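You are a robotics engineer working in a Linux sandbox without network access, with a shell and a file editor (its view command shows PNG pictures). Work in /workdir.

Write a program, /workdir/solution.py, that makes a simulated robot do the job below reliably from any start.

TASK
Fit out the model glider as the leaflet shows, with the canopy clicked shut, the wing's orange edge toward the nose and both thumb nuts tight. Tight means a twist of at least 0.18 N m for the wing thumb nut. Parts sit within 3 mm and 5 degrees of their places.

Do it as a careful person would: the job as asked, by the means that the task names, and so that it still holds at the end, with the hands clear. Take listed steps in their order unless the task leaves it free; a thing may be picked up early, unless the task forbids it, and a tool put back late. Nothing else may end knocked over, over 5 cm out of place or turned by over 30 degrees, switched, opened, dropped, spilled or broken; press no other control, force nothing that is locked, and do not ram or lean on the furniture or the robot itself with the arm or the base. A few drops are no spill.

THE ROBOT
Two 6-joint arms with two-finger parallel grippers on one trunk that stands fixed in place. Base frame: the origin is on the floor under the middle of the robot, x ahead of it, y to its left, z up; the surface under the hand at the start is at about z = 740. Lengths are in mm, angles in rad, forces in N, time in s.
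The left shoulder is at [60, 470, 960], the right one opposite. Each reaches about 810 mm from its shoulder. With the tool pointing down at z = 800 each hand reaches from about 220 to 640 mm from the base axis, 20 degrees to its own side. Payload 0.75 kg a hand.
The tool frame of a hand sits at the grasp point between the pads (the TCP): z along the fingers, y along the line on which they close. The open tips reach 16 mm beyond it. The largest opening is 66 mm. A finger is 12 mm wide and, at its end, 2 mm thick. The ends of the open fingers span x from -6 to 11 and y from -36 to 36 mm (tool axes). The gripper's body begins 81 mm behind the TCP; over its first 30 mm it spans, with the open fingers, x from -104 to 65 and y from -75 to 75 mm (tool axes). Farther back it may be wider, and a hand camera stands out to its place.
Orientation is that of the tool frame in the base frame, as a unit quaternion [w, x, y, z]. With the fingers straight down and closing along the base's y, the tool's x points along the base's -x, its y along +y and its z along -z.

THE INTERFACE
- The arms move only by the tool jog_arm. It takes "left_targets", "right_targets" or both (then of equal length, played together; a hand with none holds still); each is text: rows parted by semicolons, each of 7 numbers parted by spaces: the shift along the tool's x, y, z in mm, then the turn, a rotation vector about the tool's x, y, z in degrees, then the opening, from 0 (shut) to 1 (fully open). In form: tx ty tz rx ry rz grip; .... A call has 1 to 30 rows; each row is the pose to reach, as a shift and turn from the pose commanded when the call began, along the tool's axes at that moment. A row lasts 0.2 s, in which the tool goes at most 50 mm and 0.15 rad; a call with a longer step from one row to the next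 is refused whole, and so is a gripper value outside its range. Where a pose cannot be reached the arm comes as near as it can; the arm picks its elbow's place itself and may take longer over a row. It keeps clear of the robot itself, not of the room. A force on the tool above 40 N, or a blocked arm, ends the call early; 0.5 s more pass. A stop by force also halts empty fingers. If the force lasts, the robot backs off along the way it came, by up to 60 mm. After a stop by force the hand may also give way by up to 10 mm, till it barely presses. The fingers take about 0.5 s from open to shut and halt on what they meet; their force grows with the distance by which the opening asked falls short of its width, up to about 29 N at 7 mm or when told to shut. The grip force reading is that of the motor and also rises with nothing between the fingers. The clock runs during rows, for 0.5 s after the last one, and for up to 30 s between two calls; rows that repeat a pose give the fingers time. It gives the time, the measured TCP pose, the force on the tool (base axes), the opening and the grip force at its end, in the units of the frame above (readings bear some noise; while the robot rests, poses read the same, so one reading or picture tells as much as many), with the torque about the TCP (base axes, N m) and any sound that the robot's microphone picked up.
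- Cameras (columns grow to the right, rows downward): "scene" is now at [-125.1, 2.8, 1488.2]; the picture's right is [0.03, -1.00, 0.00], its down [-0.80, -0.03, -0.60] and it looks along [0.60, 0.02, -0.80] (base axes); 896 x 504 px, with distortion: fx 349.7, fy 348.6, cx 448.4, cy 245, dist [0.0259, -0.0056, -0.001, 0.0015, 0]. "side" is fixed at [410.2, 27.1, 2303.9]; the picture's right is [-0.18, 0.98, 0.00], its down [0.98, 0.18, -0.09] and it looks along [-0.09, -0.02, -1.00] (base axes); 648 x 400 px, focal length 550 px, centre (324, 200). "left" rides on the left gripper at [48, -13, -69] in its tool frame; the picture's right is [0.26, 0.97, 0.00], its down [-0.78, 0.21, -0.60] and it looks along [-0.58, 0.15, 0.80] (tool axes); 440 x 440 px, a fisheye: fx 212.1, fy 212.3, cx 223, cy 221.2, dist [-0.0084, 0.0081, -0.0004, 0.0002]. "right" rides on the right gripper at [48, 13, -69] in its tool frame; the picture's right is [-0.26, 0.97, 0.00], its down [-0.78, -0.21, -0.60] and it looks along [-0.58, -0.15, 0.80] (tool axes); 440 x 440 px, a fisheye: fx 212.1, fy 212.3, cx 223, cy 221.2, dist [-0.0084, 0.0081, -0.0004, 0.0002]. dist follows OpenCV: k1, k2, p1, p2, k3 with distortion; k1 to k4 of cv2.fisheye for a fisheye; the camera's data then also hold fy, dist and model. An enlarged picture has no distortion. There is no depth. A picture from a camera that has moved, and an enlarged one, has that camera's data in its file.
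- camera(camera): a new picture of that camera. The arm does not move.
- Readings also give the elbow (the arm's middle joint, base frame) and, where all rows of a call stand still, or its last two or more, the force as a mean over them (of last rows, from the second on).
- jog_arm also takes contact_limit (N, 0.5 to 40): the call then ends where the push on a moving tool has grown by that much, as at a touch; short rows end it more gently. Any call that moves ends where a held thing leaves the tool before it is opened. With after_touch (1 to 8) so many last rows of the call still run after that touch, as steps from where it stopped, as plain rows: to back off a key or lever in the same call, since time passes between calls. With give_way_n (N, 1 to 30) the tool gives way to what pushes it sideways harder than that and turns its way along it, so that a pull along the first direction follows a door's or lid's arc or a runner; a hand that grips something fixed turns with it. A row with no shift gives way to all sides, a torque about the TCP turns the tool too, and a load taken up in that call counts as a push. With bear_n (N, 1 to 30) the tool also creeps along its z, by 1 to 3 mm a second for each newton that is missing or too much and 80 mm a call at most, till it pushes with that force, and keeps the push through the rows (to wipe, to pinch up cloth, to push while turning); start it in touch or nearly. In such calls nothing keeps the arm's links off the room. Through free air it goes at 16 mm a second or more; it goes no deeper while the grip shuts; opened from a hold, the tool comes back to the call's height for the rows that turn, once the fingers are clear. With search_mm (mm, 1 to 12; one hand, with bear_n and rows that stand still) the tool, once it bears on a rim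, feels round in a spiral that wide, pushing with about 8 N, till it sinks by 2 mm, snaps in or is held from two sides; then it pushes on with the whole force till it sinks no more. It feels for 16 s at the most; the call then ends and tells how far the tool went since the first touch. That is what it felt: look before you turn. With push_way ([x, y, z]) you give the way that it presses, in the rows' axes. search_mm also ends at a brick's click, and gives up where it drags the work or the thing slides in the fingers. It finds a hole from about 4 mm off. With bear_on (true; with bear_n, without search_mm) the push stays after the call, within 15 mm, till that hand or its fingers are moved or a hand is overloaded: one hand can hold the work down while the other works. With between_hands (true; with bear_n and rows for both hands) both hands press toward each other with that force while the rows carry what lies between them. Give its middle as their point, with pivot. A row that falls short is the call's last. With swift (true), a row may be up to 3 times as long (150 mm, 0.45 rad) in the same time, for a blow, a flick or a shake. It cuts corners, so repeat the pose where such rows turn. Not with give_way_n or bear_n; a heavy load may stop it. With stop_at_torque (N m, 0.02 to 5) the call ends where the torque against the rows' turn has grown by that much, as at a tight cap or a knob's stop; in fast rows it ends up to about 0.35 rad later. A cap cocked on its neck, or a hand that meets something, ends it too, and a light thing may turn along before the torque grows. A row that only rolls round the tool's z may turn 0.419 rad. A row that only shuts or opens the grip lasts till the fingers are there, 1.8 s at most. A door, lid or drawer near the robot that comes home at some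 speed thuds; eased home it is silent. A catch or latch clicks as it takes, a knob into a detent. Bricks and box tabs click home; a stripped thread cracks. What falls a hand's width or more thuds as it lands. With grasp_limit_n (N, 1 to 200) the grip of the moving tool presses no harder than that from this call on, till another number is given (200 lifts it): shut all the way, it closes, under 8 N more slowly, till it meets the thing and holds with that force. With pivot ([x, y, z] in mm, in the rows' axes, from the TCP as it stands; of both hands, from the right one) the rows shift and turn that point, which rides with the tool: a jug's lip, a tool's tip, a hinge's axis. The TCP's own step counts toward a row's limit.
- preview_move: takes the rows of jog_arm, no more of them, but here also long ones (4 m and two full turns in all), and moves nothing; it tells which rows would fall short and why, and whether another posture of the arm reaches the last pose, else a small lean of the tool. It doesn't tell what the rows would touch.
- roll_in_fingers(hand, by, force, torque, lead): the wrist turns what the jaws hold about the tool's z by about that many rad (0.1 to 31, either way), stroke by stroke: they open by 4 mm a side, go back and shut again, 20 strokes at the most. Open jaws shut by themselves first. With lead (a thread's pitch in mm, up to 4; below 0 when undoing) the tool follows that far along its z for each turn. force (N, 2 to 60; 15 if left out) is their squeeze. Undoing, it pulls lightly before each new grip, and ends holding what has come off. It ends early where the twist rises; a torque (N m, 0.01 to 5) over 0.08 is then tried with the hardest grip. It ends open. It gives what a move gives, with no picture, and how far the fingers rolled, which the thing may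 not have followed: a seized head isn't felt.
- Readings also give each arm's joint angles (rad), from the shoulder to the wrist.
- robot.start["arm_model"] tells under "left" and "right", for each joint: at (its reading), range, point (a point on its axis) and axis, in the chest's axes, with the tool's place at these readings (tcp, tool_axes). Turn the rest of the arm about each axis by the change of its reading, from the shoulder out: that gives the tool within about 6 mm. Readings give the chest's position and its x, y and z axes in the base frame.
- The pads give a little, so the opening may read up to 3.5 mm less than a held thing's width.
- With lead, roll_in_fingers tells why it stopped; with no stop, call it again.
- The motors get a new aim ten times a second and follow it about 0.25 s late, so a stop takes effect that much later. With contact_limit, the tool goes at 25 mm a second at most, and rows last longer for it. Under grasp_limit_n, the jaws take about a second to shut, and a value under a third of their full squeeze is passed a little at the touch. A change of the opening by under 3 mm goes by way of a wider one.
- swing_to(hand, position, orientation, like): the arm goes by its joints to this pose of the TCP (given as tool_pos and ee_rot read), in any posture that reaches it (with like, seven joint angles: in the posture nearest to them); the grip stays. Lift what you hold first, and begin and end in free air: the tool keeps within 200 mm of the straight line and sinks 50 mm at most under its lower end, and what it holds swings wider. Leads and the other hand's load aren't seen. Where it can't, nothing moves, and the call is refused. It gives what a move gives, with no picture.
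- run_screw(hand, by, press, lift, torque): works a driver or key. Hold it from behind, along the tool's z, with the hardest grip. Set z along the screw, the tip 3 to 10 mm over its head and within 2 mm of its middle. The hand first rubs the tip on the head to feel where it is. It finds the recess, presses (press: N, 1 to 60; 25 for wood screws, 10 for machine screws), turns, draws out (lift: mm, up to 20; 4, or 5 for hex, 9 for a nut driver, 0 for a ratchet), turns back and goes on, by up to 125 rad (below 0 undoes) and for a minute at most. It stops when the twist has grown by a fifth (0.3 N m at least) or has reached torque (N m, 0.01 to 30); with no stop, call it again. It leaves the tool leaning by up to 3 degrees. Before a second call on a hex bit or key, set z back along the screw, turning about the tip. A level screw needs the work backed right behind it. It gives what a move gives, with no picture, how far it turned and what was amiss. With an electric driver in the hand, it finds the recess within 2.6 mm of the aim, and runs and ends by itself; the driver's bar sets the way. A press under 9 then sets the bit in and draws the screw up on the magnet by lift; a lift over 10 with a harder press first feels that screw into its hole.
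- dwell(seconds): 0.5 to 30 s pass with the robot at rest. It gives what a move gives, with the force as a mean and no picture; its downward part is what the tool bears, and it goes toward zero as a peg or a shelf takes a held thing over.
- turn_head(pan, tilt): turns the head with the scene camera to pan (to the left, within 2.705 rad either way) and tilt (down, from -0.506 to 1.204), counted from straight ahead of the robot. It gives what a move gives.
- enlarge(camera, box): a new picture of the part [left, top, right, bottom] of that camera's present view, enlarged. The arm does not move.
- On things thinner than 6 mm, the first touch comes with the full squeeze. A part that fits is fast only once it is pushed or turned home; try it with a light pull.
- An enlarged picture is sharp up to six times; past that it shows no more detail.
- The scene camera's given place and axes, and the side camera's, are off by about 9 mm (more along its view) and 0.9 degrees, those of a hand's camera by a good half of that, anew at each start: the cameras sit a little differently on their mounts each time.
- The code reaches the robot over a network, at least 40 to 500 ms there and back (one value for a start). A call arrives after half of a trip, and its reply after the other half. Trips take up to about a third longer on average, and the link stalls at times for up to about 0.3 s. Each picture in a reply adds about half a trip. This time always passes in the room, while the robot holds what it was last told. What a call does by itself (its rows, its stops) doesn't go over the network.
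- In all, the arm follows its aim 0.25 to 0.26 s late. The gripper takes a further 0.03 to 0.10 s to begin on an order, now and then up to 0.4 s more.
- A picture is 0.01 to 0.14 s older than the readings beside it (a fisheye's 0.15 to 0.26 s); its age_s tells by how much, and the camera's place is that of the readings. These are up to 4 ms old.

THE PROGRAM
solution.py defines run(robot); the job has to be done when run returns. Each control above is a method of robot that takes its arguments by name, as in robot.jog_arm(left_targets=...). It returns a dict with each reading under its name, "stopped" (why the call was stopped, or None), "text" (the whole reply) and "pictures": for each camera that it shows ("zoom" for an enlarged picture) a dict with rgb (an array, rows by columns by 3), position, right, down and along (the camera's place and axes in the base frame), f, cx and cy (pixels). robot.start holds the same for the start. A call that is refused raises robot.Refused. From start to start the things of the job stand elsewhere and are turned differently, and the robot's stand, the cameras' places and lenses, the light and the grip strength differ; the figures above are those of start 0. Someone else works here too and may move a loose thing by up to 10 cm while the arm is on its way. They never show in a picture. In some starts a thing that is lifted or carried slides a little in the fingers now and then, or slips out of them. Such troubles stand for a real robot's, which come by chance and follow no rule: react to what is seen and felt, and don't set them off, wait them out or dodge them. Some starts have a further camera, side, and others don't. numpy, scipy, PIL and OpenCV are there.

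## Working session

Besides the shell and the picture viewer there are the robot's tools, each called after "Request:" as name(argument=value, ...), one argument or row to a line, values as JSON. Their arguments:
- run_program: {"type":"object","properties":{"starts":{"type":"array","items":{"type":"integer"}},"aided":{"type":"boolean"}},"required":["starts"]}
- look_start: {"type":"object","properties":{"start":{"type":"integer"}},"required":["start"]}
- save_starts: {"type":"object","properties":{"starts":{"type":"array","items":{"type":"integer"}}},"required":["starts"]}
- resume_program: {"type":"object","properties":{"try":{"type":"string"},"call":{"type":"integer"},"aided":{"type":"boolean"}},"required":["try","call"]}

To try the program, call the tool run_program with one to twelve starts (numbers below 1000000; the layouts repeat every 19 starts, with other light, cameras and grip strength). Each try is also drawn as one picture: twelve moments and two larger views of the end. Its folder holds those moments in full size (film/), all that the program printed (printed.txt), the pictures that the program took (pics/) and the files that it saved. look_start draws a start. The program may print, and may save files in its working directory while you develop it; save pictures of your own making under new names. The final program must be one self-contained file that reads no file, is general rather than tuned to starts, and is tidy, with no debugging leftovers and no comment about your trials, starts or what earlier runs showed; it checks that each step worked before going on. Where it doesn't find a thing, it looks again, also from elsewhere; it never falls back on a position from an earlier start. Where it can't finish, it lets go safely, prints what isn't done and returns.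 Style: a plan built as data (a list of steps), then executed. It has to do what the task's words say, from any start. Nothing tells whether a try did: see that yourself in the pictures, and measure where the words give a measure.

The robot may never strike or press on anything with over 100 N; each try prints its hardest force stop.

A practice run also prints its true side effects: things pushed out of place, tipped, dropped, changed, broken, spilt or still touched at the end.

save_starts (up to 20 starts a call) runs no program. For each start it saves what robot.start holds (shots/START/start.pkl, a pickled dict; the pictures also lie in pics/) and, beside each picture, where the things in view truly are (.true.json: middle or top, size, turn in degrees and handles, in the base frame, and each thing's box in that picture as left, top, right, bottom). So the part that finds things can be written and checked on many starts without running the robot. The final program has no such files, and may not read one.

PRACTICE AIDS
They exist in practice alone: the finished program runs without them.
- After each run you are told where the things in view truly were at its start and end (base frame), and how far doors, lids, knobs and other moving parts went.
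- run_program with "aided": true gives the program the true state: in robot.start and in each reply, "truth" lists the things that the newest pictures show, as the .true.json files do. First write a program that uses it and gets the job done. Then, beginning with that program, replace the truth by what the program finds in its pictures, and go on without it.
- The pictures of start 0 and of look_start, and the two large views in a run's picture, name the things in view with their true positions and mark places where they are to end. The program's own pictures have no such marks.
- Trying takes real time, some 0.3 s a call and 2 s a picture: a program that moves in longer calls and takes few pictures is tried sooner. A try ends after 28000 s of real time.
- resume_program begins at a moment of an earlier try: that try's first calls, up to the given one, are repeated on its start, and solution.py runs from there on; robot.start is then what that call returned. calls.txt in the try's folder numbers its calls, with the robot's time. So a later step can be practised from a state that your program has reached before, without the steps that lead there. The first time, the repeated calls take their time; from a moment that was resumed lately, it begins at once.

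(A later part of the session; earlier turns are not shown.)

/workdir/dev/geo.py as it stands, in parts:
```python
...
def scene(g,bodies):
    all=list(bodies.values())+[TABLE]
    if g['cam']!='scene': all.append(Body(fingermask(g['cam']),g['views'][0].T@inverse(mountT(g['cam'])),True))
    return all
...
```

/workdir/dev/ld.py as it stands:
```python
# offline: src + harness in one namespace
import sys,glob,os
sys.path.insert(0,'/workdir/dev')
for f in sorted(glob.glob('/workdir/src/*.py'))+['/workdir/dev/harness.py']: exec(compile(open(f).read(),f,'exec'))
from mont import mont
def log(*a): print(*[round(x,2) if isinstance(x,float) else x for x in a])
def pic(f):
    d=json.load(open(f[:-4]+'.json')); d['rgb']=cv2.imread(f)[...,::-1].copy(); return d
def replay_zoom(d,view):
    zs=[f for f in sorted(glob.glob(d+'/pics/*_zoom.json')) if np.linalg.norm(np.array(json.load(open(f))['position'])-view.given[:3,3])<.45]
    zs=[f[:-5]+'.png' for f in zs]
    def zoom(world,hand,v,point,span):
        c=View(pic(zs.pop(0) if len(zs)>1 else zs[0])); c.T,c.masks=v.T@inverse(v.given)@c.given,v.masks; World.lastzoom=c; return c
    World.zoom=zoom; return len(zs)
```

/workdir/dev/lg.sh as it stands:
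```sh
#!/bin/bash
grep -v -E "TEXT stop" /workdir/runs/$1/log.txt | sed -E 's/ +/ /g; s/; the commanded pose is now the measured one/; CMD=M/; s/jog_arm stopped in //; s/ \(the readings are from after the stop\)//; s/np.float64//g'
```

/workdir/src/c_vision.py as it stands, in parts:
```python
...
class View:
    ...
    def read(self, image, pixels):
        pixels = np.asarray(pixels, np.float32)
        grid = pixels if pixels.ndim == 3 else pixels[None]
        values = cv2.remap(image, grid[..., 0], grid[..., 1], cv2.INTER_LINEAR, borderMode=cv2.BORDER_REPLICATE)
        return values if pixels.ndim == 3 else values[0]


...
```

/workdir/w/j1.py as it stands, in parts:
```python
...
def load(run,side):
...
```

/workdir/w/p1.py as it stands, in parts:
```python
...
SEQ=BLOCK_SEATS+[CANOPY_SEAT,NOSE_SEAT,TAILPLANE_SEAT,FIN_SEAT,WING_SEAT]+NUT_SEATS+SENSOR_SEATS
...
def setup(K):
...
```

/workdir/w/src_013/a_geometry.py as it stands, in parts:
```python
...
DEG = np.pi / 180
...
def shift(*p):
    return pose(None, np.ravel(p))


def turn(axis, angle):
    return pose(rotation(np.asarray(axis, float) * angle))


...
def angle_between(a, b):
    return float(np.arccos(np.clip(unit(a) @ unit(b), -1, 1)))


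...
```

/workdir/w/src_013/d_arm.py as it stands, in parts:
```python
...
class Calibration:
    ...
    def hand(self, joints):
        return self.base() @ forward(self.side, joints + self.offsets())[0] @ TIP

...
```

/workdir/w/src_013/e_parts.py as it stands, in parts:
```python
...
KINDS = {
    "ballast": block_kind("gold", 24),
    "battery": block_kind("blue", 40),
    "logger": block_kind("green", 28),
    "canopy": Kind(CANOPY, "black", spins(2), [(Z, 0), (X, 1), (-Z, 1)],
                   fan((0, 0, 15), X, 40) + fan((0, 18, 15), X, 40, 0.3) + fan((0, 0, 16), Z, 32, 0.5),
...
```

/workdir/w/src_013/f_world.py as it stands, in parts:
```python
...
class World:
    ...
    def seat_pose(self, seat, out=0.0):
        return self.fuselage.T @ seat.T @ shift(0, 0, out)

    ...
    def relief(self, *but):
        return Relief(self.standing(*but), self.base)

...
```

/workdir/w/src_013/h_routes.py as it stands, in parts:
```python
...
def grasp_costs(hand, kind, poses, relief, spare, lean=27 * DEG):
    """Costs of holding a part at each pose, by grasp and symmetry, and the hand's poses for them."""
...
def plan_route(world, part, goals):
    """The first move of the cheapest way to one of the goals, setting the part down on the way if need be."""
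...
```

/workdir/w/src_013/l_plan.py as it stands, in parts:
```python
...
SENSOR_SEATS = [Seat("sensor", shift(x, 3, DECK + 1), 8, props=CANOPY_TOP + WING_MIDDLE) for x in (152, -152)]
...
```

```bash
cd /workdir; dev/lg.sh 013_start7 | awk '/===== tighten own/{p=1} p' | grep -v -E "creep|see r|grip [0-9]" | sed -n '30,95p' | cut -c1-170
```

```text
[124 215] gripped tz -0.029 T [-.20 .18 -.02] F [0.9 0.1 3.3] roll -2.342 p [42 -9 97.4] gap 24.7
[125 220] turned tz 0.161 T [-.17 .24 .17] F [3.4 2.9 4] roll -0.775 p [38.3 -12.6 97] gap 24.6 total 15.35
[126 223] turned tz 0.093 T [-.19 .09 .10] F [8.7 8.2 -1.6] roll 0.791 p [34.8 -9 96.8] gap 24.6 total 16.92
[127 226] turned tz 0.153 T [-.10 .25 .16] F [9.3 8.4 -3.2] roll 2.367 p [38.3 -5.5 96.7] gap 24.6 total 18.50
[128 227] opened tz -0.007 T [-.01 -.14 -.01] F [6.2 6 -2.9] roll 2.368 p [37.8 -5.9 96.8] gap 43.6
[132 236] measure_seating nut sup 0.79 out 2.5 beside 0.3 turned 0.4
[136 243] gripped tz 0.046 T [.17 -.07 .04] F [-7 -6.8 0.5] roll -2.356 p [40.6 -9.7 96] gap 24.6
[137 247] turned tz 0.136 T [.00 .20 .14] F [-3.7 -5.4 -1.4] roll -0.791 p [38.2 -11.7 96] gap 24.6 total 20.06
[138 250] turned tz 0.121 T [.11 .08 .12] F [11.5 10.9 -1.6] roll 0.780 p [35.3 -9.7 95.4] gap 24.6 total 21.64
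[139 254] turned tz 0.111 T [.05 -.01 .11] F [-3.5 -5.3 -7.3] roll 2.349 p [37.4 -7.3 95.5] gap 24.5 total 23.20
[140 255] opened tz -0.020 T [-.04 -.04 -.02] F [-2.3 -3.9 -4.7] roll 2.353 p [35.9 -5.7 95.7] gap 43.4
[144 264] measure_seating nut sup 0.80 out 1.7 beside 0.3 turned 0.4
[147 269] gripped tz -0.001 T [-.04 .00 .00] F [-4.3 -4.2 0.4] roll -2.335 p [40.3 -10.4 95.8] gap 24.6
[148 274] turned tz 0.122 T [-.10 .28 .13] F [0.9 1.7 2.4] roll -0.770 p [37.1 -13.1 95.4] gap 24.6 total 24.77
[149 277] turned tz 0.142 T [.15 .07 .14] F [6.3 5.1 -3] roll 0.801 p [33.2 -11 95] gap 24.6 total 26.34
[150 281] turned tz 0.144 T [.11 -.06 .14] F [-2.5 -4.9 -7.6] roll 2.377 p [35.4 -8.8 94.7] gap 24.5 total 27.91
[151 282] opened tz 0.003 T [.00 -.14 .00] F [-3.7 -4.4 -3.8] roll 2.379 p [36.5 -6.3 98.6] gap 44.5
[155 291] measure_seating nut sup 0.81 out 0.8 beside 0.3 turned 0.3
[157 295] gripped tz 0.061 T [.14 .14 .06] F [5.7 4.3 -0.3] roll -2.327 p [38.1 -11.9 94.5] gap 24.5
[158 298] turned tz 0.072 T [.16 .09 .07] F [2.4 1.7 0.3] roll -0.757 p [34.4 -15.2 94.3] gap 24.5 total 29.48
[159 301] turned tz 0.169 T [-.05 .00 .17] F [7.2 4 0.2] roll 0.812 p [31.7 -11.5 94] gap 24.5 total 31.05
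[160 304] turned tz 0.098 T [-.02 .08 .10] F [3.2 1.7 0.9] roll 2.375 p [34.5 -8.9 94.1] gap 24.4 total 32.62
[161 305] opened tz 0.117 T [-.11 .00 .12] F [4.8 3.6 -1.8] roll 2.384 p [34.5 -8.8 94.2] gap 44.4
[165 314] measure_seating nut sup 0.81 out 0.1 beside 0.4 turned 0.3
[170 323] gripped tz -0.085 T [.13 -.11 -.09] F [-9.8 -9.4 -0.3] roll -2.323 p [37 -12.8 94.7] gap 24.5
[171 328] turned tz 0.134 T [-.02 .27 .14] F [3.8 2.3 0.7] roll -0.757 p [34.4 -15.1 94.4] gap 24.4 total 34.18
[172 331] turned tz 0.156 T [-.12 .03 .16] F [11.3 9.5 -1.7] roll 0.813 p [30.3 -13.5 94.4] gap 24.4 total 35.75
[173 333] STOPPED row 3 (right hand): the torque grew by the amount asked; CMD=M
[173 333] turned tz -0.127 T [.07 -.08 -.13] F [0 0.3 -0.5] roll 0.930 p [30.4 -13.2 94.3] gap 24.4 total 35.87
[174 334] step tz 0.203 T [.06 -.10 .20] F [1 0.5 -0.1] roll 0.969 p [30.4 -13 94.3] gap 24.4 None
[175 335] step tz 0.140 T [.23 -.20 .13] F [-1.8 -1.6 0.2] roll 1.016 p [30.4 -12.9 94.3] gap 24.4 None
[176 337] step tz 0.067 T [.01 .16 .07] F [8.1 7.4 3.8] roll 1.070 p [30.4 -12.8 94.2] gap 24.4 None
[177 338] step tz 0.088 T [.04 .17 .09] F [6.8 6 3.4] roll 1.121 p [30.6 -12.5 94.2] gap 24.4 None
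[178 339] step tz 0.157 T [.14 -.18 .15] F [0.9 0.8 0.7] roll 1.169 p [30.5 -12.6 94.3] gap 24.4 None
[179 341] step tz 0.066 T [.18 -.06 .06] F [-2 -1.7 -0.1] roll 1.225 p [30.5 -12.4 94.3] gap 24.4 None
[180 342] step tz 0.114 T [.07 -.13 .11] F [0 -0.1 -0.2] roll 1.274 p [30.7 -12.1 94.3] gap 24.2 None
[181 343] step tz 0.144 T [.10 -.10 .14] F [0.4 0.3 -0.3] roll 1.321 p [30.8 -12 94.3] gap 24.2 None
[182 345] step tz 0.155 T [.11 -.17 .15] F [0.4 0.2 0.1] roll 1.370 p [30.9 -11.9 94.3] gap 24.2 None
[183 346] step tz 0.178 T [.16 -.25 .17] F [-3.7 -3.6 -1] roll 1.417 p [30.8 -11.8 94.3] gap 24.2 None
[184 347] step tz 0.125 T [-.05 .21 .13] F [3.8 3.6 2] roll 1.473 p [31.1 -11.7 94.3] gap 24.2 None
[185 348] step tz 0.064 T [-.05 .25 .07] F [4.1 3.6 1.9] roll 1.524 p [31 -11.9 94.2] gap 24.2 None
[186 350] step tz 0.106 T [-.02 .19 .11] F [-3.3 -3.8 -1.2] roll 1.580 p [31.2 -11.5 94.3] gap 24.2 None
[187 351] step tz 0.090 T [.03 .04 .09] F [3.4 3.3 1.8] roll 1.625 p [31.7 -11.1 94.2] gap 24.2 None
[188 352] step tz 0.078 T [-.01 .09 .08] F [3.7 4 2.4] roll 1.677 p [31.2 -11.6 94.2] gap 24.2 None
[189 354] step tz 0.098 T [.03 .14 .10] F [0.4 -0.4 1.6] roll 1.730 p [31.2 -11.5 94.2] gap 24.2 None
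[191 355] relaxed tz 0.023 T [-.08 .27 .03] F [2.9 3.2 2.1] roll 1.730 p [30.9 -11.6 94.3] gap 24.2
[192 357] opened tz 0.023 T [.02 -.10 .02] F [-1.3 -1.1 -0.3] roll 1.730 p [31 -11.5 94.3] gap 44.3
[196 365] measure_seating nut sup 0.79 out -0.1 beside 0.2 turned 0.1
[199 370] gripped tz 0.107 T [.21 -.06 .10] F [-3 -2.9 2] roll -2.299 p [36.6 -13.4 93.8] gap 23.2
[200 373] STOPPED row 6 (right hand): the torque grew by the amount asked; CMD=M
[200 373] turned tz -0.098 T [.04 -.05 -.10] F [-0.7 -0.5 -0.4] roll -1.703 p [35.5 -16.3 93.7] gap 23.3 total 36.47
[201 374] step tz 0.539 T [.26 -.12 .53] F [-2.2 -4.2 -1.3] roll -1.679 p [35.7 -16.3 93.7] gap 23.3 None
[203 376] relaxed tz -0.102 T [-.03 .04 -.10] F [3.3 3.4 -0.1] roll -1.681 p [35.2 -16.9 93.7] gap 23.3
[204 378] opened tz 0.064 T [.04 -.13 .06] F [-0.8 -0.7 -0.5] roll -1.682 p [35.2 -17 93.7] gap 44.3
[208 380] measure_seating nut sup 0.80 out -0.5 beside 0.3 turned 0.2
[208 380] ===== nut 0
[208 380] plan_route nut 0.0 right z [-.00 -.00 -1.00] w 25.5 stage None
[212 392] confirm nut True [30.1 -401.1 7.6] up[.00 -.00 1.00] 0.7
[219 402] pick_up nut True gap 24.8 [-2 -1 -6]
[223 414] look [-3.1 -1.5 36.4] rot [-0.1 0.4 0] F [-7.5 -9.2 -0.5]
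[226 417] look [-1.1 -0.6 21.5] rot [0.1 -0.2 0.5] F [1.2 1.2 3.9]
[230 424] line_up [-0.4 0.2 16.4] rot [-0.2 -0.1 0.4] F [-4.9 -4.5 0.9]
[233 426] look [-0.3 -1.8 14.8] rot [-0.8 0 -0.3] F [-8.2 -9.8 5.7]
[234 445] TEXT the right tool went since the first touch: [-1.8, -1.6, -1.5]
[234 445] feel_for_mouth [-0.3 0.3 4.3] rot [0.6 -1 -0.6] F [-0.3 -0.1 7.8]
[236 445] look [-0.4 0.1 5.5] rot [0.2 0 -0.6] F [-0.3 -0.1 7.8]
```

```bash
cd /workdir; ls runs/013_start7 runs/013_start19 | head -40; cat runs/013_start7/printed.txt | tail -5; ls runs | tail -20; tail -3 runs/013_start7/calls.txt; ls runs/013_start7/film; python3 - <<'E'
import json,glob
f=glob.glob('/workdir/shots/7/pics/*scene.true.json')[0]
for t in json.load(open(f))['things']: print({k:v for k,v in t.items() if k!='box'})
E
```

```text
runs/013_start19:
calls.pkl
calls.txt
ck
film
film.png
log.txt
pics
printed.txt
solution.py

runs/013_start7:
calls.pkl
calls.txt
ck
film
film.png
log.txt
pics
printed.txt
solution.py
    return [self.table] + self.standing(*more) + view.masks + list(more)
                                                 ^^^^^^^^^^
AttributeError: 'NoneType' object has no attribute 'masks'

gave up wing
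011_start27
011_start3
011_start4
011_start6
011_start8
012_start0
012_start3
012_start8
013_start0
013_start1
013_start11
013_start12
013_start14
013_start19
013_start3
013_start4
013_start6
013_start7
013_start8
013_start9
584 1011.2 s camera
585 1012.1 s enlarge
586 1018.1 s jog_arm
00_0s.png
01_36s.png
02_77s.png
03_117s.png
04_168s.png
05_239s.png
06_338s.png
07_469s.png
08_652s.png
09_763s.png
10_894s.png
11_1018s.png
{'name': 'glider fuselage', 'centre': [405.0, -87.0, 801.0], 'size': [376.0, 92.0, 99.0], 'yaw': -90.0, 'tilt': 0, 'foot_top_z': [752.0, 851.0]}
{'name': 'nose ballast', 'centre': [420.0, 330.0, 764.0], 'size': [24.0, 26.0, 24.0], 'yaw': -144.0, 'tilt': 0, 'foot_top_z': [752.0, 776.0]}
{'name': 'model battery', 'centre': [286.0, 365.0, 753.0], 'size': [40.0, 26.0, 24.0], 'yaw': -19.0, 'tilt': 90, 'foot_top_z': [740.0, 766.0]}
{'name': 'flight logger', 'centre': [478.0, 306.0, 764.0], 'size': [28.0, 26.0, 24.0], 'yaw': 83.0, 'tilt': 0, 'foot_top_z': [752.0, 776.0]}
{'name': 'glider wing', 'centre': [295.0, -95.0, 766.0], 'size': [56.0, 354.0, 9.0], 'yaw': 0.0, 'tilt': 0, 'foot_top_z': [762.0, 771.0]}
{'name': 'wingtip sensor', 'centre': [552.0, -417.0, 758.0], 'size': [17.0, 20.0, 36.0], 'yaw': -43.0, 'tilt': 0, 'foot_top_z': [740.0, 776.0]}
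{'name': 'wingtip sensor', 'centre': [463.0, -300.0, 770.0], 'size': [17.0, 20.0, 36.0], 'yaw': -19.0, 'tilt': 0, 'foot_top_z': [752.0, 788.0]}
{'name': 'tailplane', 'centre': [435.0, -365.0, 766.0], 'size': [46.0, 126.0, 8.0], 'yaw': -90.0, 'tilt': 0, 'foot_top_z': [762.0, 770.0]}
{'name': 'tail fin', 'centre': [470.0, -468.0, 789.0], 'size': [52.0, 13.0, 75.0], 'yaw': -90.0, 'tilt': 0, 'foot_top_z': [752.0, 827.0]}
{'name': 'glider nose', 'centre': [485.0, 253.0, 785.0], 'size': [32.0, 32.0, 51.0], 'yaw': 88.0, 'tilt': 90, 'foot_top_z': [769.0, 802.0]}
{'name': 'canopy', 'centre': [350.0, 331.0, 768.0], 'size': [114.0, 40.0, 32.0], 'yaw': -81.0, 'tilt': 0, 'foot_top_z': [752.0, 784.0]}
{'name': 'wing thumb nut', 'centre': [507.0, -548.0, 747.0], 'size': [26.0, 26.0, 15.0], 'yaw': -88.0, 'tilt': 0, 'foot_top_z': [740.0, 755.0]}
{'name': 'wing thumb nut', 'centre': [425.0, -496.0, 759.0], 'size': [26.0, 26.0, 15.0], 'yaw': 113.0, 'tilt': 0, 'foot_top_z': [752.0, 767.0]}
{'name': 'glider kit board', 'centre': [395.0, -95.0, 771.0], 'size': [860.0, 270.0, 62.0], 'yaw': -90.0, 'tilt': 0, 'foot_top_z': [740.0, 802.0]}
```

```bash
cd /workdir; for s in 1 14 19; do echo == $s; dev/lg.sh 013_start$s | awk '/===== tighten own/{p=1} /===== sensor/{p=0} p' | grep -E "see |strokes|measure" | sed -E 's/see . d \[[^]]*\]//; s/measure_seating nut//; s/beside.*//' | paste - - | cut -c1-120 | head -24; done
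```

```text
== 1
[73 130] strokes right 15 lean 12.0	[75 139]  fus [-1.5 -0.7 -0.5] sup 0.53
[76 139]  sup 0.82 out 5.5 	[78 143]  fus [-1.4 -0.6 -0.5] sup 0.47
[88 166]  fus [-0.1 -0.4 0] sup 0.51	[89 166]  sup 0.83 out 5.4 
[100 190]  fus [0.2 -0.4 0] sup 0.52	[101 190]  sup 0.83 out 5.1 
[112 212]  fus [0.6 -0.5 0.1] sup 0.52	[113 212]  sup 0.83 out 4.8 
[121 231]  fus [0.7 -0.4 0.1] sup 0.51	[122 231]  sup 0.83 out 4.2 
[131 250]  fus [0.6 -0.5 0.1] sup 0.54	[132 250]  sup 0.82 out 4.1 
[142 272]  fus [0.9 -0.4 0.1] sup 0.53	[143 272]  sup 0.83 out 3.9 
[151 292]  fus [0.7 -0.6 0.1] sup 0.53	[152 292]  sup 0.83 out 3.5 
[162 313]  fus [1.2 -0.5 0.2] sup 0.5	[163 313]  sup 0.83 out 3.0 
[174 336]  fus [1 -0.6 0] sup 0.53	[175 336]  sup 0.83 out 3.0 
[182 354]  fus [0.9 -0.5 0] sup 0.54	[183 354]  sup 0.82 out 2.9 
[194 376]  fus [0 -1 -0.5] sup 0.54	[195 376]  sup 0.82 out 2.6 
[206 399]  fus [1.1 -1.3 -0.1] sup 0.55	[207 399]  sup 0.83 out 2.1 
[218 423]  fus [0.8 -1.3 -0.2] sup 0.55	[219 423]  sup 0.83 out 1.8 
[226 441]  fus [1.3 -0.4 0] sup 0.57	[227 441]  sup 0.81 out 0.8 
[238 463]  fus [1.4 -0.6 -0.1] sup 0.61	[239 463]  sup 0.82 out 0.9 
[252 490]  fus [0.3 -1 -0.7] sup 0.56	[253 490]  sup 0.81 out 0.4 
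== 14
[75 137] strokes left 11 lean 30.0	[77 141]  fus [-1.9 -1 -0.9] sup 0.47
[78 141]  sup 0.77 out 5.7 	[80 144]  fus [-1.8 -0.9 -0.9] sup 0.48
[90 161]  fus [-1.9 -0.4 -0.7] sup 0.49	[91 161]  sup 0.73 out 5.7 
[102 181]  fus [-1.9 -0.7 -0.7] sup 0.5	[103 181]  sup 0.71 out 5.5 
[114 203]  fus [-1.8 -0.9 -0.8] sup 0.49	[115 203]  sup 0.71 out 5.0 
[126 224]  fus [-1.7 -1 -0.7] sup 0.5	[127 224]  sup 0.77 out 5.1 
[138 242]  fus [-1.7 -0.7 -0.7] sup 0.48	[139 242]  sup 0.73 out 4.8 
[148 259]  fus [-1.7 -0.6 -0.7] sup 0.49	[149 259]  sup 0.78 out 4.6 
[160 281]  fus [-1.7 -0.5 -0.7] sup 0.47	[161 281]  sup 0.74 out 4.4 
[171 300]  fus [-1.6 -0.5 -0.6] sup 0.48	[172 300]  sup 0.74 out 4.2 
[181 317]  fus [-1.6 0.1 -0.4] sup 0.48	[182 317]  sup 0.71 out 3.8 
[193 337]  fus [-1.5 0.3 -0.4] sup 0.48	[194 337]  sup 0.70 out 3.7 
[202 353]  fus [-1.4 0.3 -0.4] sup 0.49	[203 353]  sup 0.77 out 3.7 
[214 374]  fus [-1.4 0.2 -0.4] sup 0.48	[215 374]  sup 0.77 out 3.4 
[226 395]  fus [-0.4 -0.6 -0.2] sup 0.47	[227 395]  sup 0.76 out 2.7 
[238 416]  fus [0.6 -1.4 -0.1] sup 0.48	[239 416]  sup 0.71 out 2.8 
[246 430]  fus [0.9 -1.5 -0.2] sup 0.49	[247 430]  sup 0.76 out 2.7 
[258 452]  fus [0.2 -1.3 -0.2] sup 0.51	[259 452]  sup 0.72 out 2.2 
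== 19
[120 259] strokes right 37 lean 0.0	[122 264]  fus [-2.5 -3 -0.7] sup 0.52
[123 264]  sup 0.79 out 5.2 	[125 268]  fus [-2.4 -3 -0.7] sup 0.46
[137 298]  fus [-2.4 -3.6 -0.5] sup 0.49	[138 298]  sup 0.79 out 4.4 
[151 331]  fus [-2.6 -4.3 -0.4] sup 0.47	[152 331]  sup 0.78 out 3.7 
[163 360]  fus [-2.5 -4.5 -0.4] sup 0.49	[164 360]  sup 0.79 out 3.0 
[177 393]  fus [-2.7 -4.4 -0.4] sup 0.5	[178 393]  sup 0.77 out 2.4 
[189 422]  fus [-2.8 -5 -0.3] sup 0.51	[190 422]  sup 0.77 out 1.3 
[203 453]  fus [-2.6 -4.4 -0.3] sup 0.53	[204 453]  sup 0.78 out 0.8 
[214 483]  fus [-2.5 -4.9 -0.2] sup 0.56	[215 483]  sup 0.78 out -0.0 
[225 509]  fus [-2.3 -4.8 -0.3] sup 0.56	[226 509]  sup 0.75 out -0.5 
[237 525]  fus [-2.3 -5 -0.2] sup 0.55	[242 531]  fus [-2.3 -5 -0.2] sup 0.59
[243 531]  sup 0.76 out -0.6 	
```

```bash
cd /workdir; cat w/p2.py; cat w/p1.py; dev/lg.sh 013_start14 | awk '/===== tighten own/{p=1} p' | sed -n '8,40p' | cut -c1-150
```

```text
exec(open('/workdir/w/p1.py').read().replace("__name__=='__main__'","0"))
K=int(sys.argv[1]); w=setup(K)
for seat in SEQ[:-2]:
    p=[p for p in w.parts if p.name==seat.name and not p.seat][0]; p.T,p.seat=w.seat_pose(seat),seat
kind=KINDS['sensor']; seat=SENSOR_SEATS[0]; relief=w.relief()
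for h in w.hands.values():
    c,poses=grasp_costs(h,kind,w.seat_pose(seat)[None],relief,6)
    for g,cc,pp in zip(kind.grasps,c[0],poses[0]):
        if np.isfinite(cc.min()): print(h.side,g.width,'tilt',round(angle_between(g.hand[:3,2],-Z)/DEG),'cam',g.hand[2,0].round(2),'cost',cc.min().round(1),h.calibration.joints(pp[cc.argmin()]))
    for tilt in range(30,90,5):
        best=None
        for yaw in range(0,360,3):
            T=w.seat_pose(seat)@shift(0,0,14)@turn(Z,yaw*DEG)@turn(Y,np.pi-tilt*DEG); q=h.calibration.joints(T); r=joint_room(q)
            if best is None or r>best[0]: best=(r,yaw,q,relief.clearance(T[None],(17,23)))
        print(tilt,best)
exec(open('/workdir/dev/ld.py').read())
# route costs in all layouts, from true (level) poses
SEQ=BLOCK_SEATS+[CANOPY_SEAT,NOSE_SEAT,TAILPLANE_SEAT,FIN_SEAT,WING_SEAT]+NUT_SEATS+SENSOR_SEATS
class R: pass
def setup(K):
    r=R(); r.start=pickle.load(open(f'/workdir/shots/{K}/start.pkl','rb')); w=World(r); w.base=shift(-true_board(K))
    for s,h in w.hands.items(): h.calibration=Calibration(s,w.base,inverse(TIP)@h.given_mount)
    for t in true_parts(K):
        p=[p for p in w.parts if p.name==t.name and p.T is None][0]; p.T=t.T
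        if t.tilt>45: p.T=p.kind.resting(-Z if t.tilt>150 else Y if p.name=='sensor' else X,0.4,*t.middle()[:2],0 if (np.abs(t.middle()[:2])<BOARD_HALF).all() else -12)
    for p in w.parts:
        if p.T is None: p.T=HOLDERS[p.name]
    return w
if __name__=='__main__':
  for K in map(int,sys.argv[1:]):
    w=setup(K); out=[]; t0=time.time()
    for seat in SEQ:
        loose=[p for p in w.parts if p.name==seat.name and not p.seat]
        rs=[(plan_route(w,p,w.seat_pose(seat,seat.rest)[None]),p) for p in loose]
        r,p=min(rs,key=lambda r:r[0].cost if r[0] else 1e9)
        out.append('%s:%s'%(seat.name[:3],'NONE%s'%p.middle()[:2].round() if r is None else '%.1f%s%s'%(r.cost,r.hand.side[0],'*'*(r.staging is not None))))
        p.T,p.seat=w.seat_pose(seat),seat
        if seat.name=='nut':
            h,g=plan_strokes(w,p); out[-1]+='(%s %d/%d)'%(h.side[0],(len(g)-1)*7.5,round(angle_between(g[0][:3,2],-Z)/DEG))
    print(K,' '.join(out),'%.0fs'%(time.time()-t0),flush=True)
[83 149] creep l [0.6 0.5 1.2 0.4 -0.6 0.4] [3.4 -3.9 -2.7]
[84 150] creep l [-1.8 2.8 -0.5 0.5 0.6 0.3] [1.7 -3 -3]
[85 152] grip 0.0 24.6 [33.8 -5.5 98.2]
[85 152] gripped tz 0.130 T [.19 .10 .12] F [8.9 -12.1 -0.7] roll -0.888 p [33.8 -5.5 98.2] gap 24.6
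[86 154] turned tz 0.094 T [.04 -.21 .10] F [9.6 -10.4 -4.1] roll 0.007 p [35.3 -3.4 98.9] gap 24.6 total 0.66
[87 156] turned tz 0.165 T [.10 -.32 .17] F [-15.3 11.3 -0.5] roll 0.867 p [37.5 -1.5 98.6] gap 24.6 total 1.31
[88 157] grip 44.0 43.5 [37.1 -2.7 101.6]
[88 157] opened tz -0.127 T [.00 .12 -.13] F [-15.8 11.3 -0.1] roll 0.869 p [37.1 -2.7 101.6] gap 43.5
[90 161] see l d [-0.1 -0.2 -0.3 0 0 0] fus [-1.9 -0.4 -0.7] sup 0.49
[91 161] measure_seating nut sup 0.73 out 5.7 beside 0.3 turned 0.2
[93 166] creep l [-1.3 -0.9 0.2 -0.5 1.2 0] [-13.9 16.2 0.2]
[94 167] creep l [0.7 -0.5 1.3 -0.2 0.7 -0.2] [-12.9 16 -0.3]
[95 168] creep l [0.1 0.4 -2.2 0.1 0.8 -0.4] [-5.3 6.4 0.6]
[96 169] creep l [0.9 -1.7 1.9 0.2 -0.4 0.2] [-6 9.1 0.9]
[97 171] grip 0.0 24.3 [36.7 -6.9 100.4]
[97 171] gripped tz 0.027 T [.22 .26 .01] F [0 0.8 3] roll -0.906 p [36.7 -6.9 100.4] gap 24.3
[98 173] turned tz 0.124 T [.23 .12 .11] F [12 -13.1 0.5] roll -0.030 p [38 -6.1 100.3] gap 23.2 total 1.97
[99 176] turned tz 0.130 T [.05 -.07 .13] F [-16.7 11.4 1.1] roll 0.838 p [37.6 -5.5 100] gap 23.2 total 2.63
[100 177] grip 44.0 44.2 [39.3 -2.8 99.2]
[100 177] opened tz 0.018 T [.12 .10 .01] F [-9.4 6.5 1.3] roll 0.841 p [39.3 -2.8 99.2] gap 44.2
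[102 181] see l d [0 0.1 -0.2 0 0 0] fus [-1.9 -0.7 -0.7] sup 0.5
[103 181] measure_seating nut sup 0.71 out 5.5 beside 0.3 turned 0.1
[105 186] creep l [0.8 -0.1 1.5 0.2 0.5 0.3] [-13.5 16.7 0.3]
[106 187] creep l [0.8 -2 -2.4 -0.1 0.2 -0.2] [7.4 -8.5 0.2]
[107 188] creep l [0.5 -0.8 -1.7 0.2 0.4 -0.1] [3.3 -4 -2.6]
[108 190] creep l [0.1 -1.5 1.6 0.7 -0.6 0.7] [8.3 -10.2 1.1]
[109 192] grip 0.0 24.2 [35.3 -6.4 99.2]
[109 192] gripped tz 0.030 T [-.15 -.14 .04] F [5 -6 2.2] roll -0.908 p [35.3 -6.4 99.2] gap 24.2
[110 195] turned tz 0.092 T [.19 .12 .08] F [11.2 -11 1.2] roll -0.028 p [36 -4.4 99] gap 23.0 total 3.30
[111 198] turned tz 0.158 T [.07 -.20 .16] F [-15.6 11.3 2.3] roll 0.840 p [38.4 -4.3 99.7] gap 23.0 total 3.97
[112 199] grip 44.0 44.2 [37.2 -3.3 96.7]
[112 199] opened tz 0.008 T [.14 .07 .00] F [-8.8 6.3 1.5] roll 0.845 p [37.2 -3.3 96.7] gap 44.2
[114 203] see l d [-0.2 0.1 -0.4 0 0 0] fus [-1.8 -0.9 -0.8] sup 0.49
```

```bash
cd /workdir; cat > w/p3.py <<'E'
exec(open('/workdir/w/p1.py').read().replace("__name__=='__main__'","0"))
for K in map(int,sys.argv[1:]):
  out=[]
  for yaw in (0,-10,10,-18,18):
    w=setup(K); w.fuselage.T=shift(10,20,0)@turn(Z,yaw*DEG)@shift(0,-20,0)
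    for seat in SEQ[:-2]:
        p=[p for p in w.parts if p.name==seat.name and not p.seat][0]; p.T,p.seat=w.seat_pose(seat),seat
    kind=KINDS['sensor']; seat=SENSOR_SEATS[0]; relief=w.relief()
    goal=min(grasp_costs(h,kind,w.seat_pose(seat)[None],relief,6)[0].min() for h in w.hands.values())
    rs=[plan_route(w,p,w.seat_pose(seat)[None]) for p in w.parts if p.name=='sensor']
    r=min([r for r in rs if r] or [None],key=lambda r:r and r.cost)
    out.append('%d: goal %.1f route %s'%(yaw,goal,None if r is None else '%.1f%s%s t%d'%(r.cost,r.hand.side[0],'*'*(r.staging is not None),angle_between(r.grasp.hand[:3,2],-Z)/DEG)))
  print(K,' | '.join(out),flush=True)
E
(python3 w/p3.py 14 5 9 0 > /tmp/a.txt &  python3 w/p3.py 1 16 3 8 > /tmp/b.txt; wait); cat /tmp/a.txt /tmp/b.txt
```

```text
14 0: goal inf route None | -10: goal 4.0 route 10.7r* t7 | 10: goal 2.6 route 11.0r* t14 | -18: goal 2.6 route 4.7r t45 | 18: goal 2.2 route 8.5r* t22
5 0: goal 3.4 route 4.7r t45 | -10: goal 1.9 route 3.2r t37 | 10: goal 4.7 route 7.4r t52 | -18: goal 1.8 route 2.4r t37 | 18: goal 3.2 route 11.1r* t7
9 0: goal 2.6 route 8.6r* t0 | -10: goal 4.3 route 11.1r* t7 | 10: goal 1.8 route 8.0r* t0 | -18: goal 4.7 route 6.8r t52 | 18: goal 1.6 route 8.4r* t0
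0 0: goal 1.1 route 1.5r t30 | -10: goal 1.1 route 1.4r t22 | 10: goal 1.4 route 2.0r t37 | -18: goal 0.9 route 0.9r t14 | 18: goal 1.6 route 2.2r t37
1 0: goal 2.1 route 2.9r t45 | -10: goal 1.5 route 2.0r t37 | 10: goal 2.8 route 4.1r t45 | -18: goal 1.3 route 1.7r t30 | 18: goal 3.1 route 4.4r t45
16 0: goal 1.5 route 6.9r* t0 | -10: goal 2.0 route 5.7r t45 | 10: goal 1.2 route 6.5r* t0 | -18: goal 2.3 route 4.4r t45 | 18: goal 1.5 route 7.3r* t0
3 0: goal 1.3 route 1.6r t30 | -10: goal 1.0 route 1.2r t22 | 10: goal 1.5 route 2.1r t37 | -18: goal 1.0 route 1.3r t22 | 18: goal 1.6 route 2.2r t37
8 0: goal 1.4 route 2.0r t37 | -10: goal 1.6 route 2.2r t30 | 10: goal 1.4 route 2.8r t45 | -18: goal 1.3 route 1.6r t22 | 18: goal 1.2 route 5.4r t45
```

```bash
cd /workdir; cp -r src w/src_014; python3 - <<'E'
import pickle,glob,collections
c=collections.Counter()
for f in sorted(glob.glob('/workdir/runs/*/calls.pkl')):
    try: calls=pickle.load(open(f,'rb'))
    except Exception as e: continue
    for x in calls:
        if len(x)==4 and x[3].get('heard'): c[(x[1],str(x[3]['heard']))]+=1
print(c)
E
for d in runs/013_* runs/009_*; do dev/lg.sh $(basename $d) 2>/dev/null | awk -v D=$(basename $d) '/=====/{t=$4" "$5} /heard/{print D,t,$0}'; done | cut -c1-100; sed -n 1,135p src/c_vision.py
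```

```text
Counter({('jog_arm', 'snap'): 10, ('jog_arm', 'thud'): 3, ('jog_arm', 'pop'): 2})
013_start1 sensor 1 [439 875] TEXT heard: thud
013_start11 sensor 0 [139 247] TEXT heard: thud
013_start11 sensor 1 [216 374] TEXT heard: thud
013_start12 canopy 0 [979 1897] TEXT heard: snap
013_start4 canopy 0 [573 1270] TEXT heard: snap
013_start6 canopy 0 [325 651] TEXT heard: snap
013_start8 canopy 0 [39 64] TEXT heard: snap
013_start9 canopy 0 [38 66] TEXT heard: snap
013_start9 nose 0 [93 155] TEXT heard: pop
013_start9 tailplane 0 [117 198] TEXT heard: snap
009_start0 canopy  [120 213] TEXT heard: snap
009_start8 canopy  [128 214] TEXT heard: snap
009_start8 canopy  [133 220] TEXT heard: pop
# ---------------------------------------------------------------- pictures

CHANNELS = np.array([[0.33, 0.34, 0.33], [0.9, -0.9, 0.0], [0.0, 0.9, -0.9]], np.float32)


class View:
    """A picture with its lens and the camera's pose in the kit frame."""

    def __init__(self, picture, T=None):
        self.rgb = picture["rgb"]
        self.given = pose(Rotation.from_matrix(np.c_[picture["right"], picture["down"], picture["along"]]).as_matrix(),
                          picture["position"])
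        self.T = self.given if T is None else T
        self.focal = np.array([picture["f"], picture.get("fy", picture["f"])], float)
        self.centre = np.array([picture["cx"], picture["cy"]], float) - 0.5
        self.model = picture.get("model")
        self.dist = np.array(picture.get("dist", [0] * 5), float)
        self.size = np.array(self.rgb.shape[1::-1])
        self.signal = cv2.GaussianBlur(self.rgb.astype(np.float32) @ CHANNELS.T, (0, 0), 0.6)
        self.masks = []

    def pixels(self, points):
        """Pixels of points that are given in the camera's frame."""
        k = self.dist
        if self.model == "fisheye":
            r = np.maximum(np.hypot(points[:, 0], points[:, 1]), 1e-9)
            t = np.arctan2(r, points[:, 2])
            flat = points[:, :2] * (t * np.polyval([k[3], k[2], k[1], k[0], 1], np.minimum(t * t, 2)) / r)[:, None]
        else:
            x, y = np.clip(points[:, :2] / np.maximum(points[:, 2:], 1e-3), -2, 2).T
            r2 = x * x + y * y
            radial = 1 + r2 * (k[0] + r2 * (k[1] + r2 * k[4]))
            flat = np.c_[x * radial + 2 * k[2] * x * y + k[3] * (r2 + 2 * x * x),
                         y * radial + 2 * k[3] * x * y + k[2] * (r2 + 2 * y * y)]
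        return flat * self.focal + self.centre

    def project(self, points):
        return self.pixels(apply(inverse(self.T), np.atleast_2d(points)))

    def scale(self, points):
        """Pixels per mm at points of the kit frame."""
        points = apply(inverse(self.T), np.atleast_2d(points))
        distance = np.linalg.norm(points, axis=1)
        return self.focal[0] / distance * (1 if self.model == "fisheye" else (distance / np.maximum(points[:, 2], 1)) ** 1.5)

    def rays(self, pixels):
        """Unit directions through pixels, in the kit frame."""
        pixels = np.atleast_2d(pixels).astype(float)
        flat = (pixels - self.centre) / self.focal
        for _ in range(4):
            if self.model == "fisheye":
                t = np.maximum(np.linalg.norm(flat, axis=1, keepdims=True), 1e-9)
                ahead = np.c_[flat * np.sin(t) / t, np.cos(t)]
            else:
                ahead = unit(np.c_[flat, np.ones(len(flat))])
            flat = flat + (pixels - self.pixels(ahead)) / self.focal
        return ahead @ self.T[:3, :3].T

    def at_height(self, pixels, z):
        """Where the rays through pixels meet a level plane."""
        rays = self.rays(pixels)
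        return self.T[:3, 3] + rays * ((z - self.T[2, 3]) / np.minimum(rays[:, 2], -1e-3))[:, None]

    def shows(self, pixels, margin=3):
        inside = ((pixels > margin) & (pixels < self.size - 1 - margin)).all(1)
        if self.model == "fisheye":
            inside &= np.linalg.norm((pixels - self.centre) / self.focal, axis=1) < FISHEYE_FIELD
        return inside

    def faces(self, points, margin=3):
        """Which points of the kit frame lie within the picture."""
        return self.shows(self.project(points), margin) & ((np.atleast_2d(points) - self.T[:3, 3]) @ self.T[:3, 2] > 10)

    def read(self, image, pixels):
        pixels = np.asarray(pixels, np.float32)
        grid = pixels if pixels.ndim == 3 else pixels[None]
        values = cv2.remap(image, grid[..., 0], grid[..., 1], cv2.INTER_LINEAR, borderMode=cv2.BORDER_REPLICATE)
        return values if pixels.ndim == 3 else values[0]


Hits = namedtuple("Hits", "depth body solid colour normal")


def cast(eye, rays, bodies):
    """What each ray from the eye meets first. A body number of -1 stands for nothing."""
    count = len(rays)
    hits = Hits(np.full(count, 1e5), np.full(count, -1), np.full(count, -1), np.full((count, 3), np.nan), np.zeros((count, 3)))
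    for number, body in enumerate(bodies):
        origin, ways = apply(inverse(body.T), eye), rays @ body.T[:3, :3]
        toward = body.shape.middles - origin
        ahead = ways @ toward.T
        near = ((toward ** 2).sum(1) - ahead ** 2 < body.shape.radii ** 2) & (ahead > -body.shape.radii)
        for k in np.flatnonzero(near.any(0)):
            solid, which = body.shape.solids[k], np.flatnonzero(near[:, k])
            slope = ways[which] @ solid.planes[:, :3].T + 1e-12
            reach = -(solid.planes[:, :3] @ origin + solid.planes[:, 3]) / slope
            entries = np.where(slope < 0, reach, -np.inf)
            face = entries.argmax(1)
            enter = entries[np.arange(len(which)), face]
            met = (enter > 0) & (enter < np.where(slope > 0, reach, np.inf).min(1)) & (enter < hits.depth[which])
            which = which[met]
            hits.depth[which], hits.body[which], hits.solid[which] = enter[met], number, k
            hits.colour[which] = COLOURS.get(solid.material, np.nan)
            hits.normal[which] = solid.planes[face[met], :3] @ body.T[:3, :3].T
    return hits


def likeness(steps, contrasts):
    """How well steps in a picture agree with the contrast expected at their point. Shadows change brightness, not tint."""
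    steps = unit(steps)
    agreement = np.einsum("nkc,nc->nk", steps, unit(contrasts))
    tint = np.einsum("nkc,nc->nk", steps[..., 1:], unit(contrasts[:, 1:]))
    return np.select([np.linalg.norm(contrasts[:, 1:], axis=1)[:, None] > 38, np.linalg.norm(contrasts, axis=1)[:, None] > 45],
                     [np.clip(0.2 + 0.4 * np.maximum(agreement, 0) + 2.5 * tint, 0, 1), np.clip(0.5 + agreement, 0, 1)], 0.8)


class Edges:
    """Points on the edges of one body that a view should show, and the edges found near them."""

    def __init__(self, view, body, bodies, most=400, spacing=3.0):
        self.view, self.body = view, body
        shape = body.shape
        everything = np.arange(len(shape.edge_solid))
        to_camera = inverse(view.T) @ body.T
        eye = inverse(to_camera)[:3, 3]
        starts, ends = shape.along_edges(everything, 0.0), shape.along_edges(everything, 1.0)
        facing = np.einsum("nij,nj->ni", shape.edge_normals, eye - starts) > 0
        pieces = np.flatnonzero((facing[:, 0] != facing[:, 1]) | (facing.all(1) & shape.edge_sharp))
        a, b = (view.pixels(apply(to_camera, p[pieces])) for p in (starts, ends))
        lengths = np.linalg.norm(b - a, axis=1) * (view.shows(a) | view.shows(b) | view.shows((a + b) / 2))
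        total = np.r_[0, np.cumsum(lengths)]
        marks = np.arange(spacing / 2, total[-1], max(spacing, total[-1] / (2 * most)))
        k = np.searchsorted(total, marks) - 1
        self.pieces, self.fraction = pieces[k], (marks - total[k]) / lengths[k]
        self.points = shape.along_edges(self.pieces, self.fraction)
```

```bash
cd /workdir; dev/lg.sh 013_start9 | awk '/===== canopy/{p=1} /===== fin/{p=0} p' | grep -v "creep" | cut -c1-170 | sed -n '8,85p'
```

```text
[17 35] confirm canopy True [9.8 463 11.9] up[.08 -.09 .99] 0.9
[21 40] see l d [0.1 0.2 -0.4 0 0.1 0] fus [-0.4 -1 0] sup None
[23 44] grip 0.0 39.0 [9.4 463.2 9.7]
[24 45] pick_up canopy True gap 39.0 [3.3 -0.5 -5.8]
[28 54] see l d [1.1 0.1 -0.3 0 0 0.1] fus [-0.2 -1 0] sup None hold [-0.2 -1.4 -0.4 0.4 0.1 -0.1] 0.89
[28 54] look [0.8 -0.6 28] rot [0.3 0.3 -0.3] F [2.3 -1.3 3.2]
[32 58] see l d [0.2 0.2 0.1 0 0.1 0] fus [-0.1 -1.2 0] sup None hold [0 0.1 0.1 0 0.1 0] 0.93
[32 58] look [-1 0.9 9.4] rot [0 0.2 0.2] F [6.4 -4.8 1.9]
[33 60] line_up [-0.3 0.5 9.2] rot [0.2 0.1 0.2] F [1.1 0 3.5]
[36 62] see l d [0 0 0.1 0 0 0] fus [0.1 -1.4 0] sup None hold [0 0 -0.1 0 0.1 0] 0.9
[36 62] look [0.4 1.2 5.4] rot [0.1 -0.1 -0.1] F [1 -1.4 3.9]
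[37 65] push l 5.38 [11.7 94 90.3] [-1.8 0 5.2]
[38 66] TEXT heard: snap
[38 66] push l 1.09 [11.3 94.5 89.1] [4.3 -3.1 8.9]
[39 68] push l 9.0 [11.7 94.3 89] [2.3 -1.4 16.4]
[41 68] see l d [-0.2 -0.1 -0.1 0 0.1 0] fus [0.3 -1.5 0] sup None hold [0 0 0.1 0 0 0] 0.91
[41 68] look [0 1.6 -0.3] rot [-0.1 -0.3 -0.1] F [2.3 -1.4 16.4]
[42 71] push_home [0.4 0 -0.1] rot [-0.1 -0.4 -0.1] F [4 -3.9 0.2]
[43 72] grip 63.0 63.0 [11.1 94.2 89]
[45 75] grip 66.0 65.9 [9 95.5 130.3]
[46 75] see l d [0.2 -0.2 0.4 0 0 0] fus [-0.2 -0.3 -0.1] sup 0.77
[47 75] measure_seating canopy sup 0.94 out -0.0 beside 0.3 turned 0.1
[47 75] ===== nose 0
[47 75] plan_route nose 0.0 left z [-.00 -.00 -1.00] w 32 stage None
[49 79] see l d [0.5 -0.9 -0.1 -0.1 -0.1 0] fus [-0.2 -0.3 -0.1] sup None
[50 79] confirm nose True [90.3 348.3 34] up[-.00 -1.00 .00] 0.92
[54 84] see l d [-0.2 -0.1 -0.3 0 0 0] fus [-0.2 -0.3 -0.1] sup None
[58 89] grip 0.0 30.7 [91.4 336.5 32.9]
[60 93] pick_up nose True gap 30.7 [-1.4 0.7 -5.8]
[63 96] see l d [-0.2 0.3 -0.1 0.1 0 -0.1] fus [0 -0.5 -0.1] sup 0.69 hold [-0.1 -1.3 0.4 0 0 -0.1] 0.86
[63 96] look [-0.2 -19.4 30.6] rot [-0.1 -0.8 -0.4] F [2.4 -1.2 2.8]
[65 103] see r d [-1.2 -0.8 -1.8 -0.4 0.1 0] fus [0.2 -0.5 -0.1] sup 0.71
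[70 111] push r 4.0 [14.3 -2.9 80.2] [-0.4 -1.2 9.7]
[71 113] push r 4.0 [14.9 -1.6 80.4] [-1.8 -3 11.8]
[72 114] push r 4.0 [15.2 -1.2 80.2] [-5.9 -7 14.1]
[73 116] push r 4.0 [16.2 -0.2 80.1] [-9.7 -11.3 15.3]
[74 117] push r 4.0 [17.2 1.4 80.4] [-10.2 -11.7 17.2]
[74 117] press_on right [17.2 1.4 80.4] z [.32 .56 -.77] [-10.2 -11.7 17.2]
[78 120] see l d [-0.1 -0.2 0 0 0 0] fus [0.7 0.1 0] sup 0.7 hold [0 0 0.2 0 0 0] 0.88
[78 120] look [-1.6 1.4 29.1] rot [0 0.7 -0.1] F [-11.2 4.5 0.8]
[81 125] line_up [0.5 0.5 27.1] rot [0.9 0.6 -0.1] F [-4.9 2.7 1.2]
[84 127] see l d [0 -0.2 0.1 0 0 0] fus [0.7 0.5 0] sup 0.62 hold [0 0 -0.1 0 0 0] 0.9
[84 127] look [0 0.4 22.7] rot [0.4 0.1 0.1] F [-7.7 5 1.4]
[85 147] TEXT the left tool went since the first touch: [-4.6, -3.0, 0.1]
[85 147] feel_for_mouth [-2.8 1 -3.8] rot [3 1.4 2.8] F [-4.2 11.4 1.5]
[87 147] see l d [-0.2 0 0.2 0 0.1 0] fus [-0.3 -1.2 1.1] sup 0.68 hold [-0.2 0.6 0.8 -3.1 -0.2 -0.7] 0.87
[87 147] look [0 0 0.3] rot [-0.2 1.2 1.1] F [-4.2 11.4 1.5]
[88 149] push l 7.0 [9 183 55.6] [-17.1 24.4 7]
[90 149] see l d [-0.3 0 0 0 0 0] fus [1.1 -2.7 0.7] sup 0.68 hold [-0.1 -0.1 -0.1 0.3 0.1 -0.2] 0.88
[90 149] look [-0.3 0.4 0.2] rot [0.1 1.2 1.3] F [-17.1 24.4 7]
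[91 152] push_home [0.8 0.4 -1.9] rot [0.1 1 1] F [1.5 10.8 8.9]
[92 153] grip 55.0 55.4 [4.1 154 55.5]
[93 155] TEXT heard: pop
[94 156] grip 66.0 65.9 [-8.5 120.4 95]
[97 162] grip 66.0 65.9 [16.5 0.5 112.1]
[98 162] see l d [0.4 0.4 -0.6 0.1 0 0.1] fus [1.1 -2.5 3.6] sup 0.81
[99 162] measure_seating nose sup 0.92 out -0.3 beside 0.1 turned 0.3
[99 162] ===== tailplane 0
[99 162] plan_route tailplane 0.58 right z [.13 -.00 -.99] w 46 stage None
[103 177] see r d [-0.3 0.5 -0.2 -0.1 0.1 0.1] fus [1.2 -2.3 3.7] sup None
[104 177] confirm tailplane True [40.2 -270.4 14.2] up[.00 .00 1.00] 0.95
[107 181] see r d [0.4 0.7 0.2 0 -0.1 0] fus [1.1 -2.3 3.7] sup None
[110 185] grip 0.0 44.8 [40 -271.2 13]
[111 187] pick_up tailplane True gap 44.8 [2.2 0.2 -5.2]
[114 190] see r d [-0.5 0.1 -0.7 -0.1 0 -0.1] fus [1.4 -2.6 3.7] sup 0.61 hold [-1.3 0.1 0.8 0.4 0.1 -0.1] 0.76
[114 190] look [-3.6 5.7 44.4] rot [0.8 -0.1 0.5] F [-13.6 -11.7 -0.7]
[116 196] see l d [-0.1 0.8 -0.6 0 0 -0.1] fus [1.8 -3.2 3.6] sup 0.69
[117 198] TEXT heard: snap
[119 201] push l 4.0 [7.7 92 109.9] [-8.4 6.4 12.8]
[120 203] push l 4.0 [9.9 89.8 110.2] [-3.7 2.9 15.3]
[121 205] push l 4.0 [10.9 89.5 110] [-5.5 3.5 19.8]
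[121 205] press_on left [10.9 89.5 110] z [.23 -.15 -.96] [-5.5 3.5 19.8]
[125 209] see r d [-0.5 -0.1 0.1 -0.1 0 0] fus [2.3 -3.1 3.5] sup 0.67 hold [-0.1 0 -0.1 -0.2 0 0] 0.83
[125 209] look [2.4 0.1 23.3] rot [0.1 0.7 -0.1] F [6.9 7.4 -2.7]
[129 217] line_up [1.4 1.1 23.9] rot [0 1.5 -0.2] F [-14.9 -11.1 -0.5]
[132 219] see r d [-0.3 0.3 0 0 0 0] fus [2.3 -3.4 3.4] sup 0.65 hold [0 0 -0.1 -0.1 0 0] 0.85
[132 219] look [5.4 2.9 19.9] rot [-0.1 1.3 -0.1] F [-11.5 -9.1 2.6]
[133 238] TEXT the right tool went since the first touch: [-0.4, 2.4, -0.1]
```

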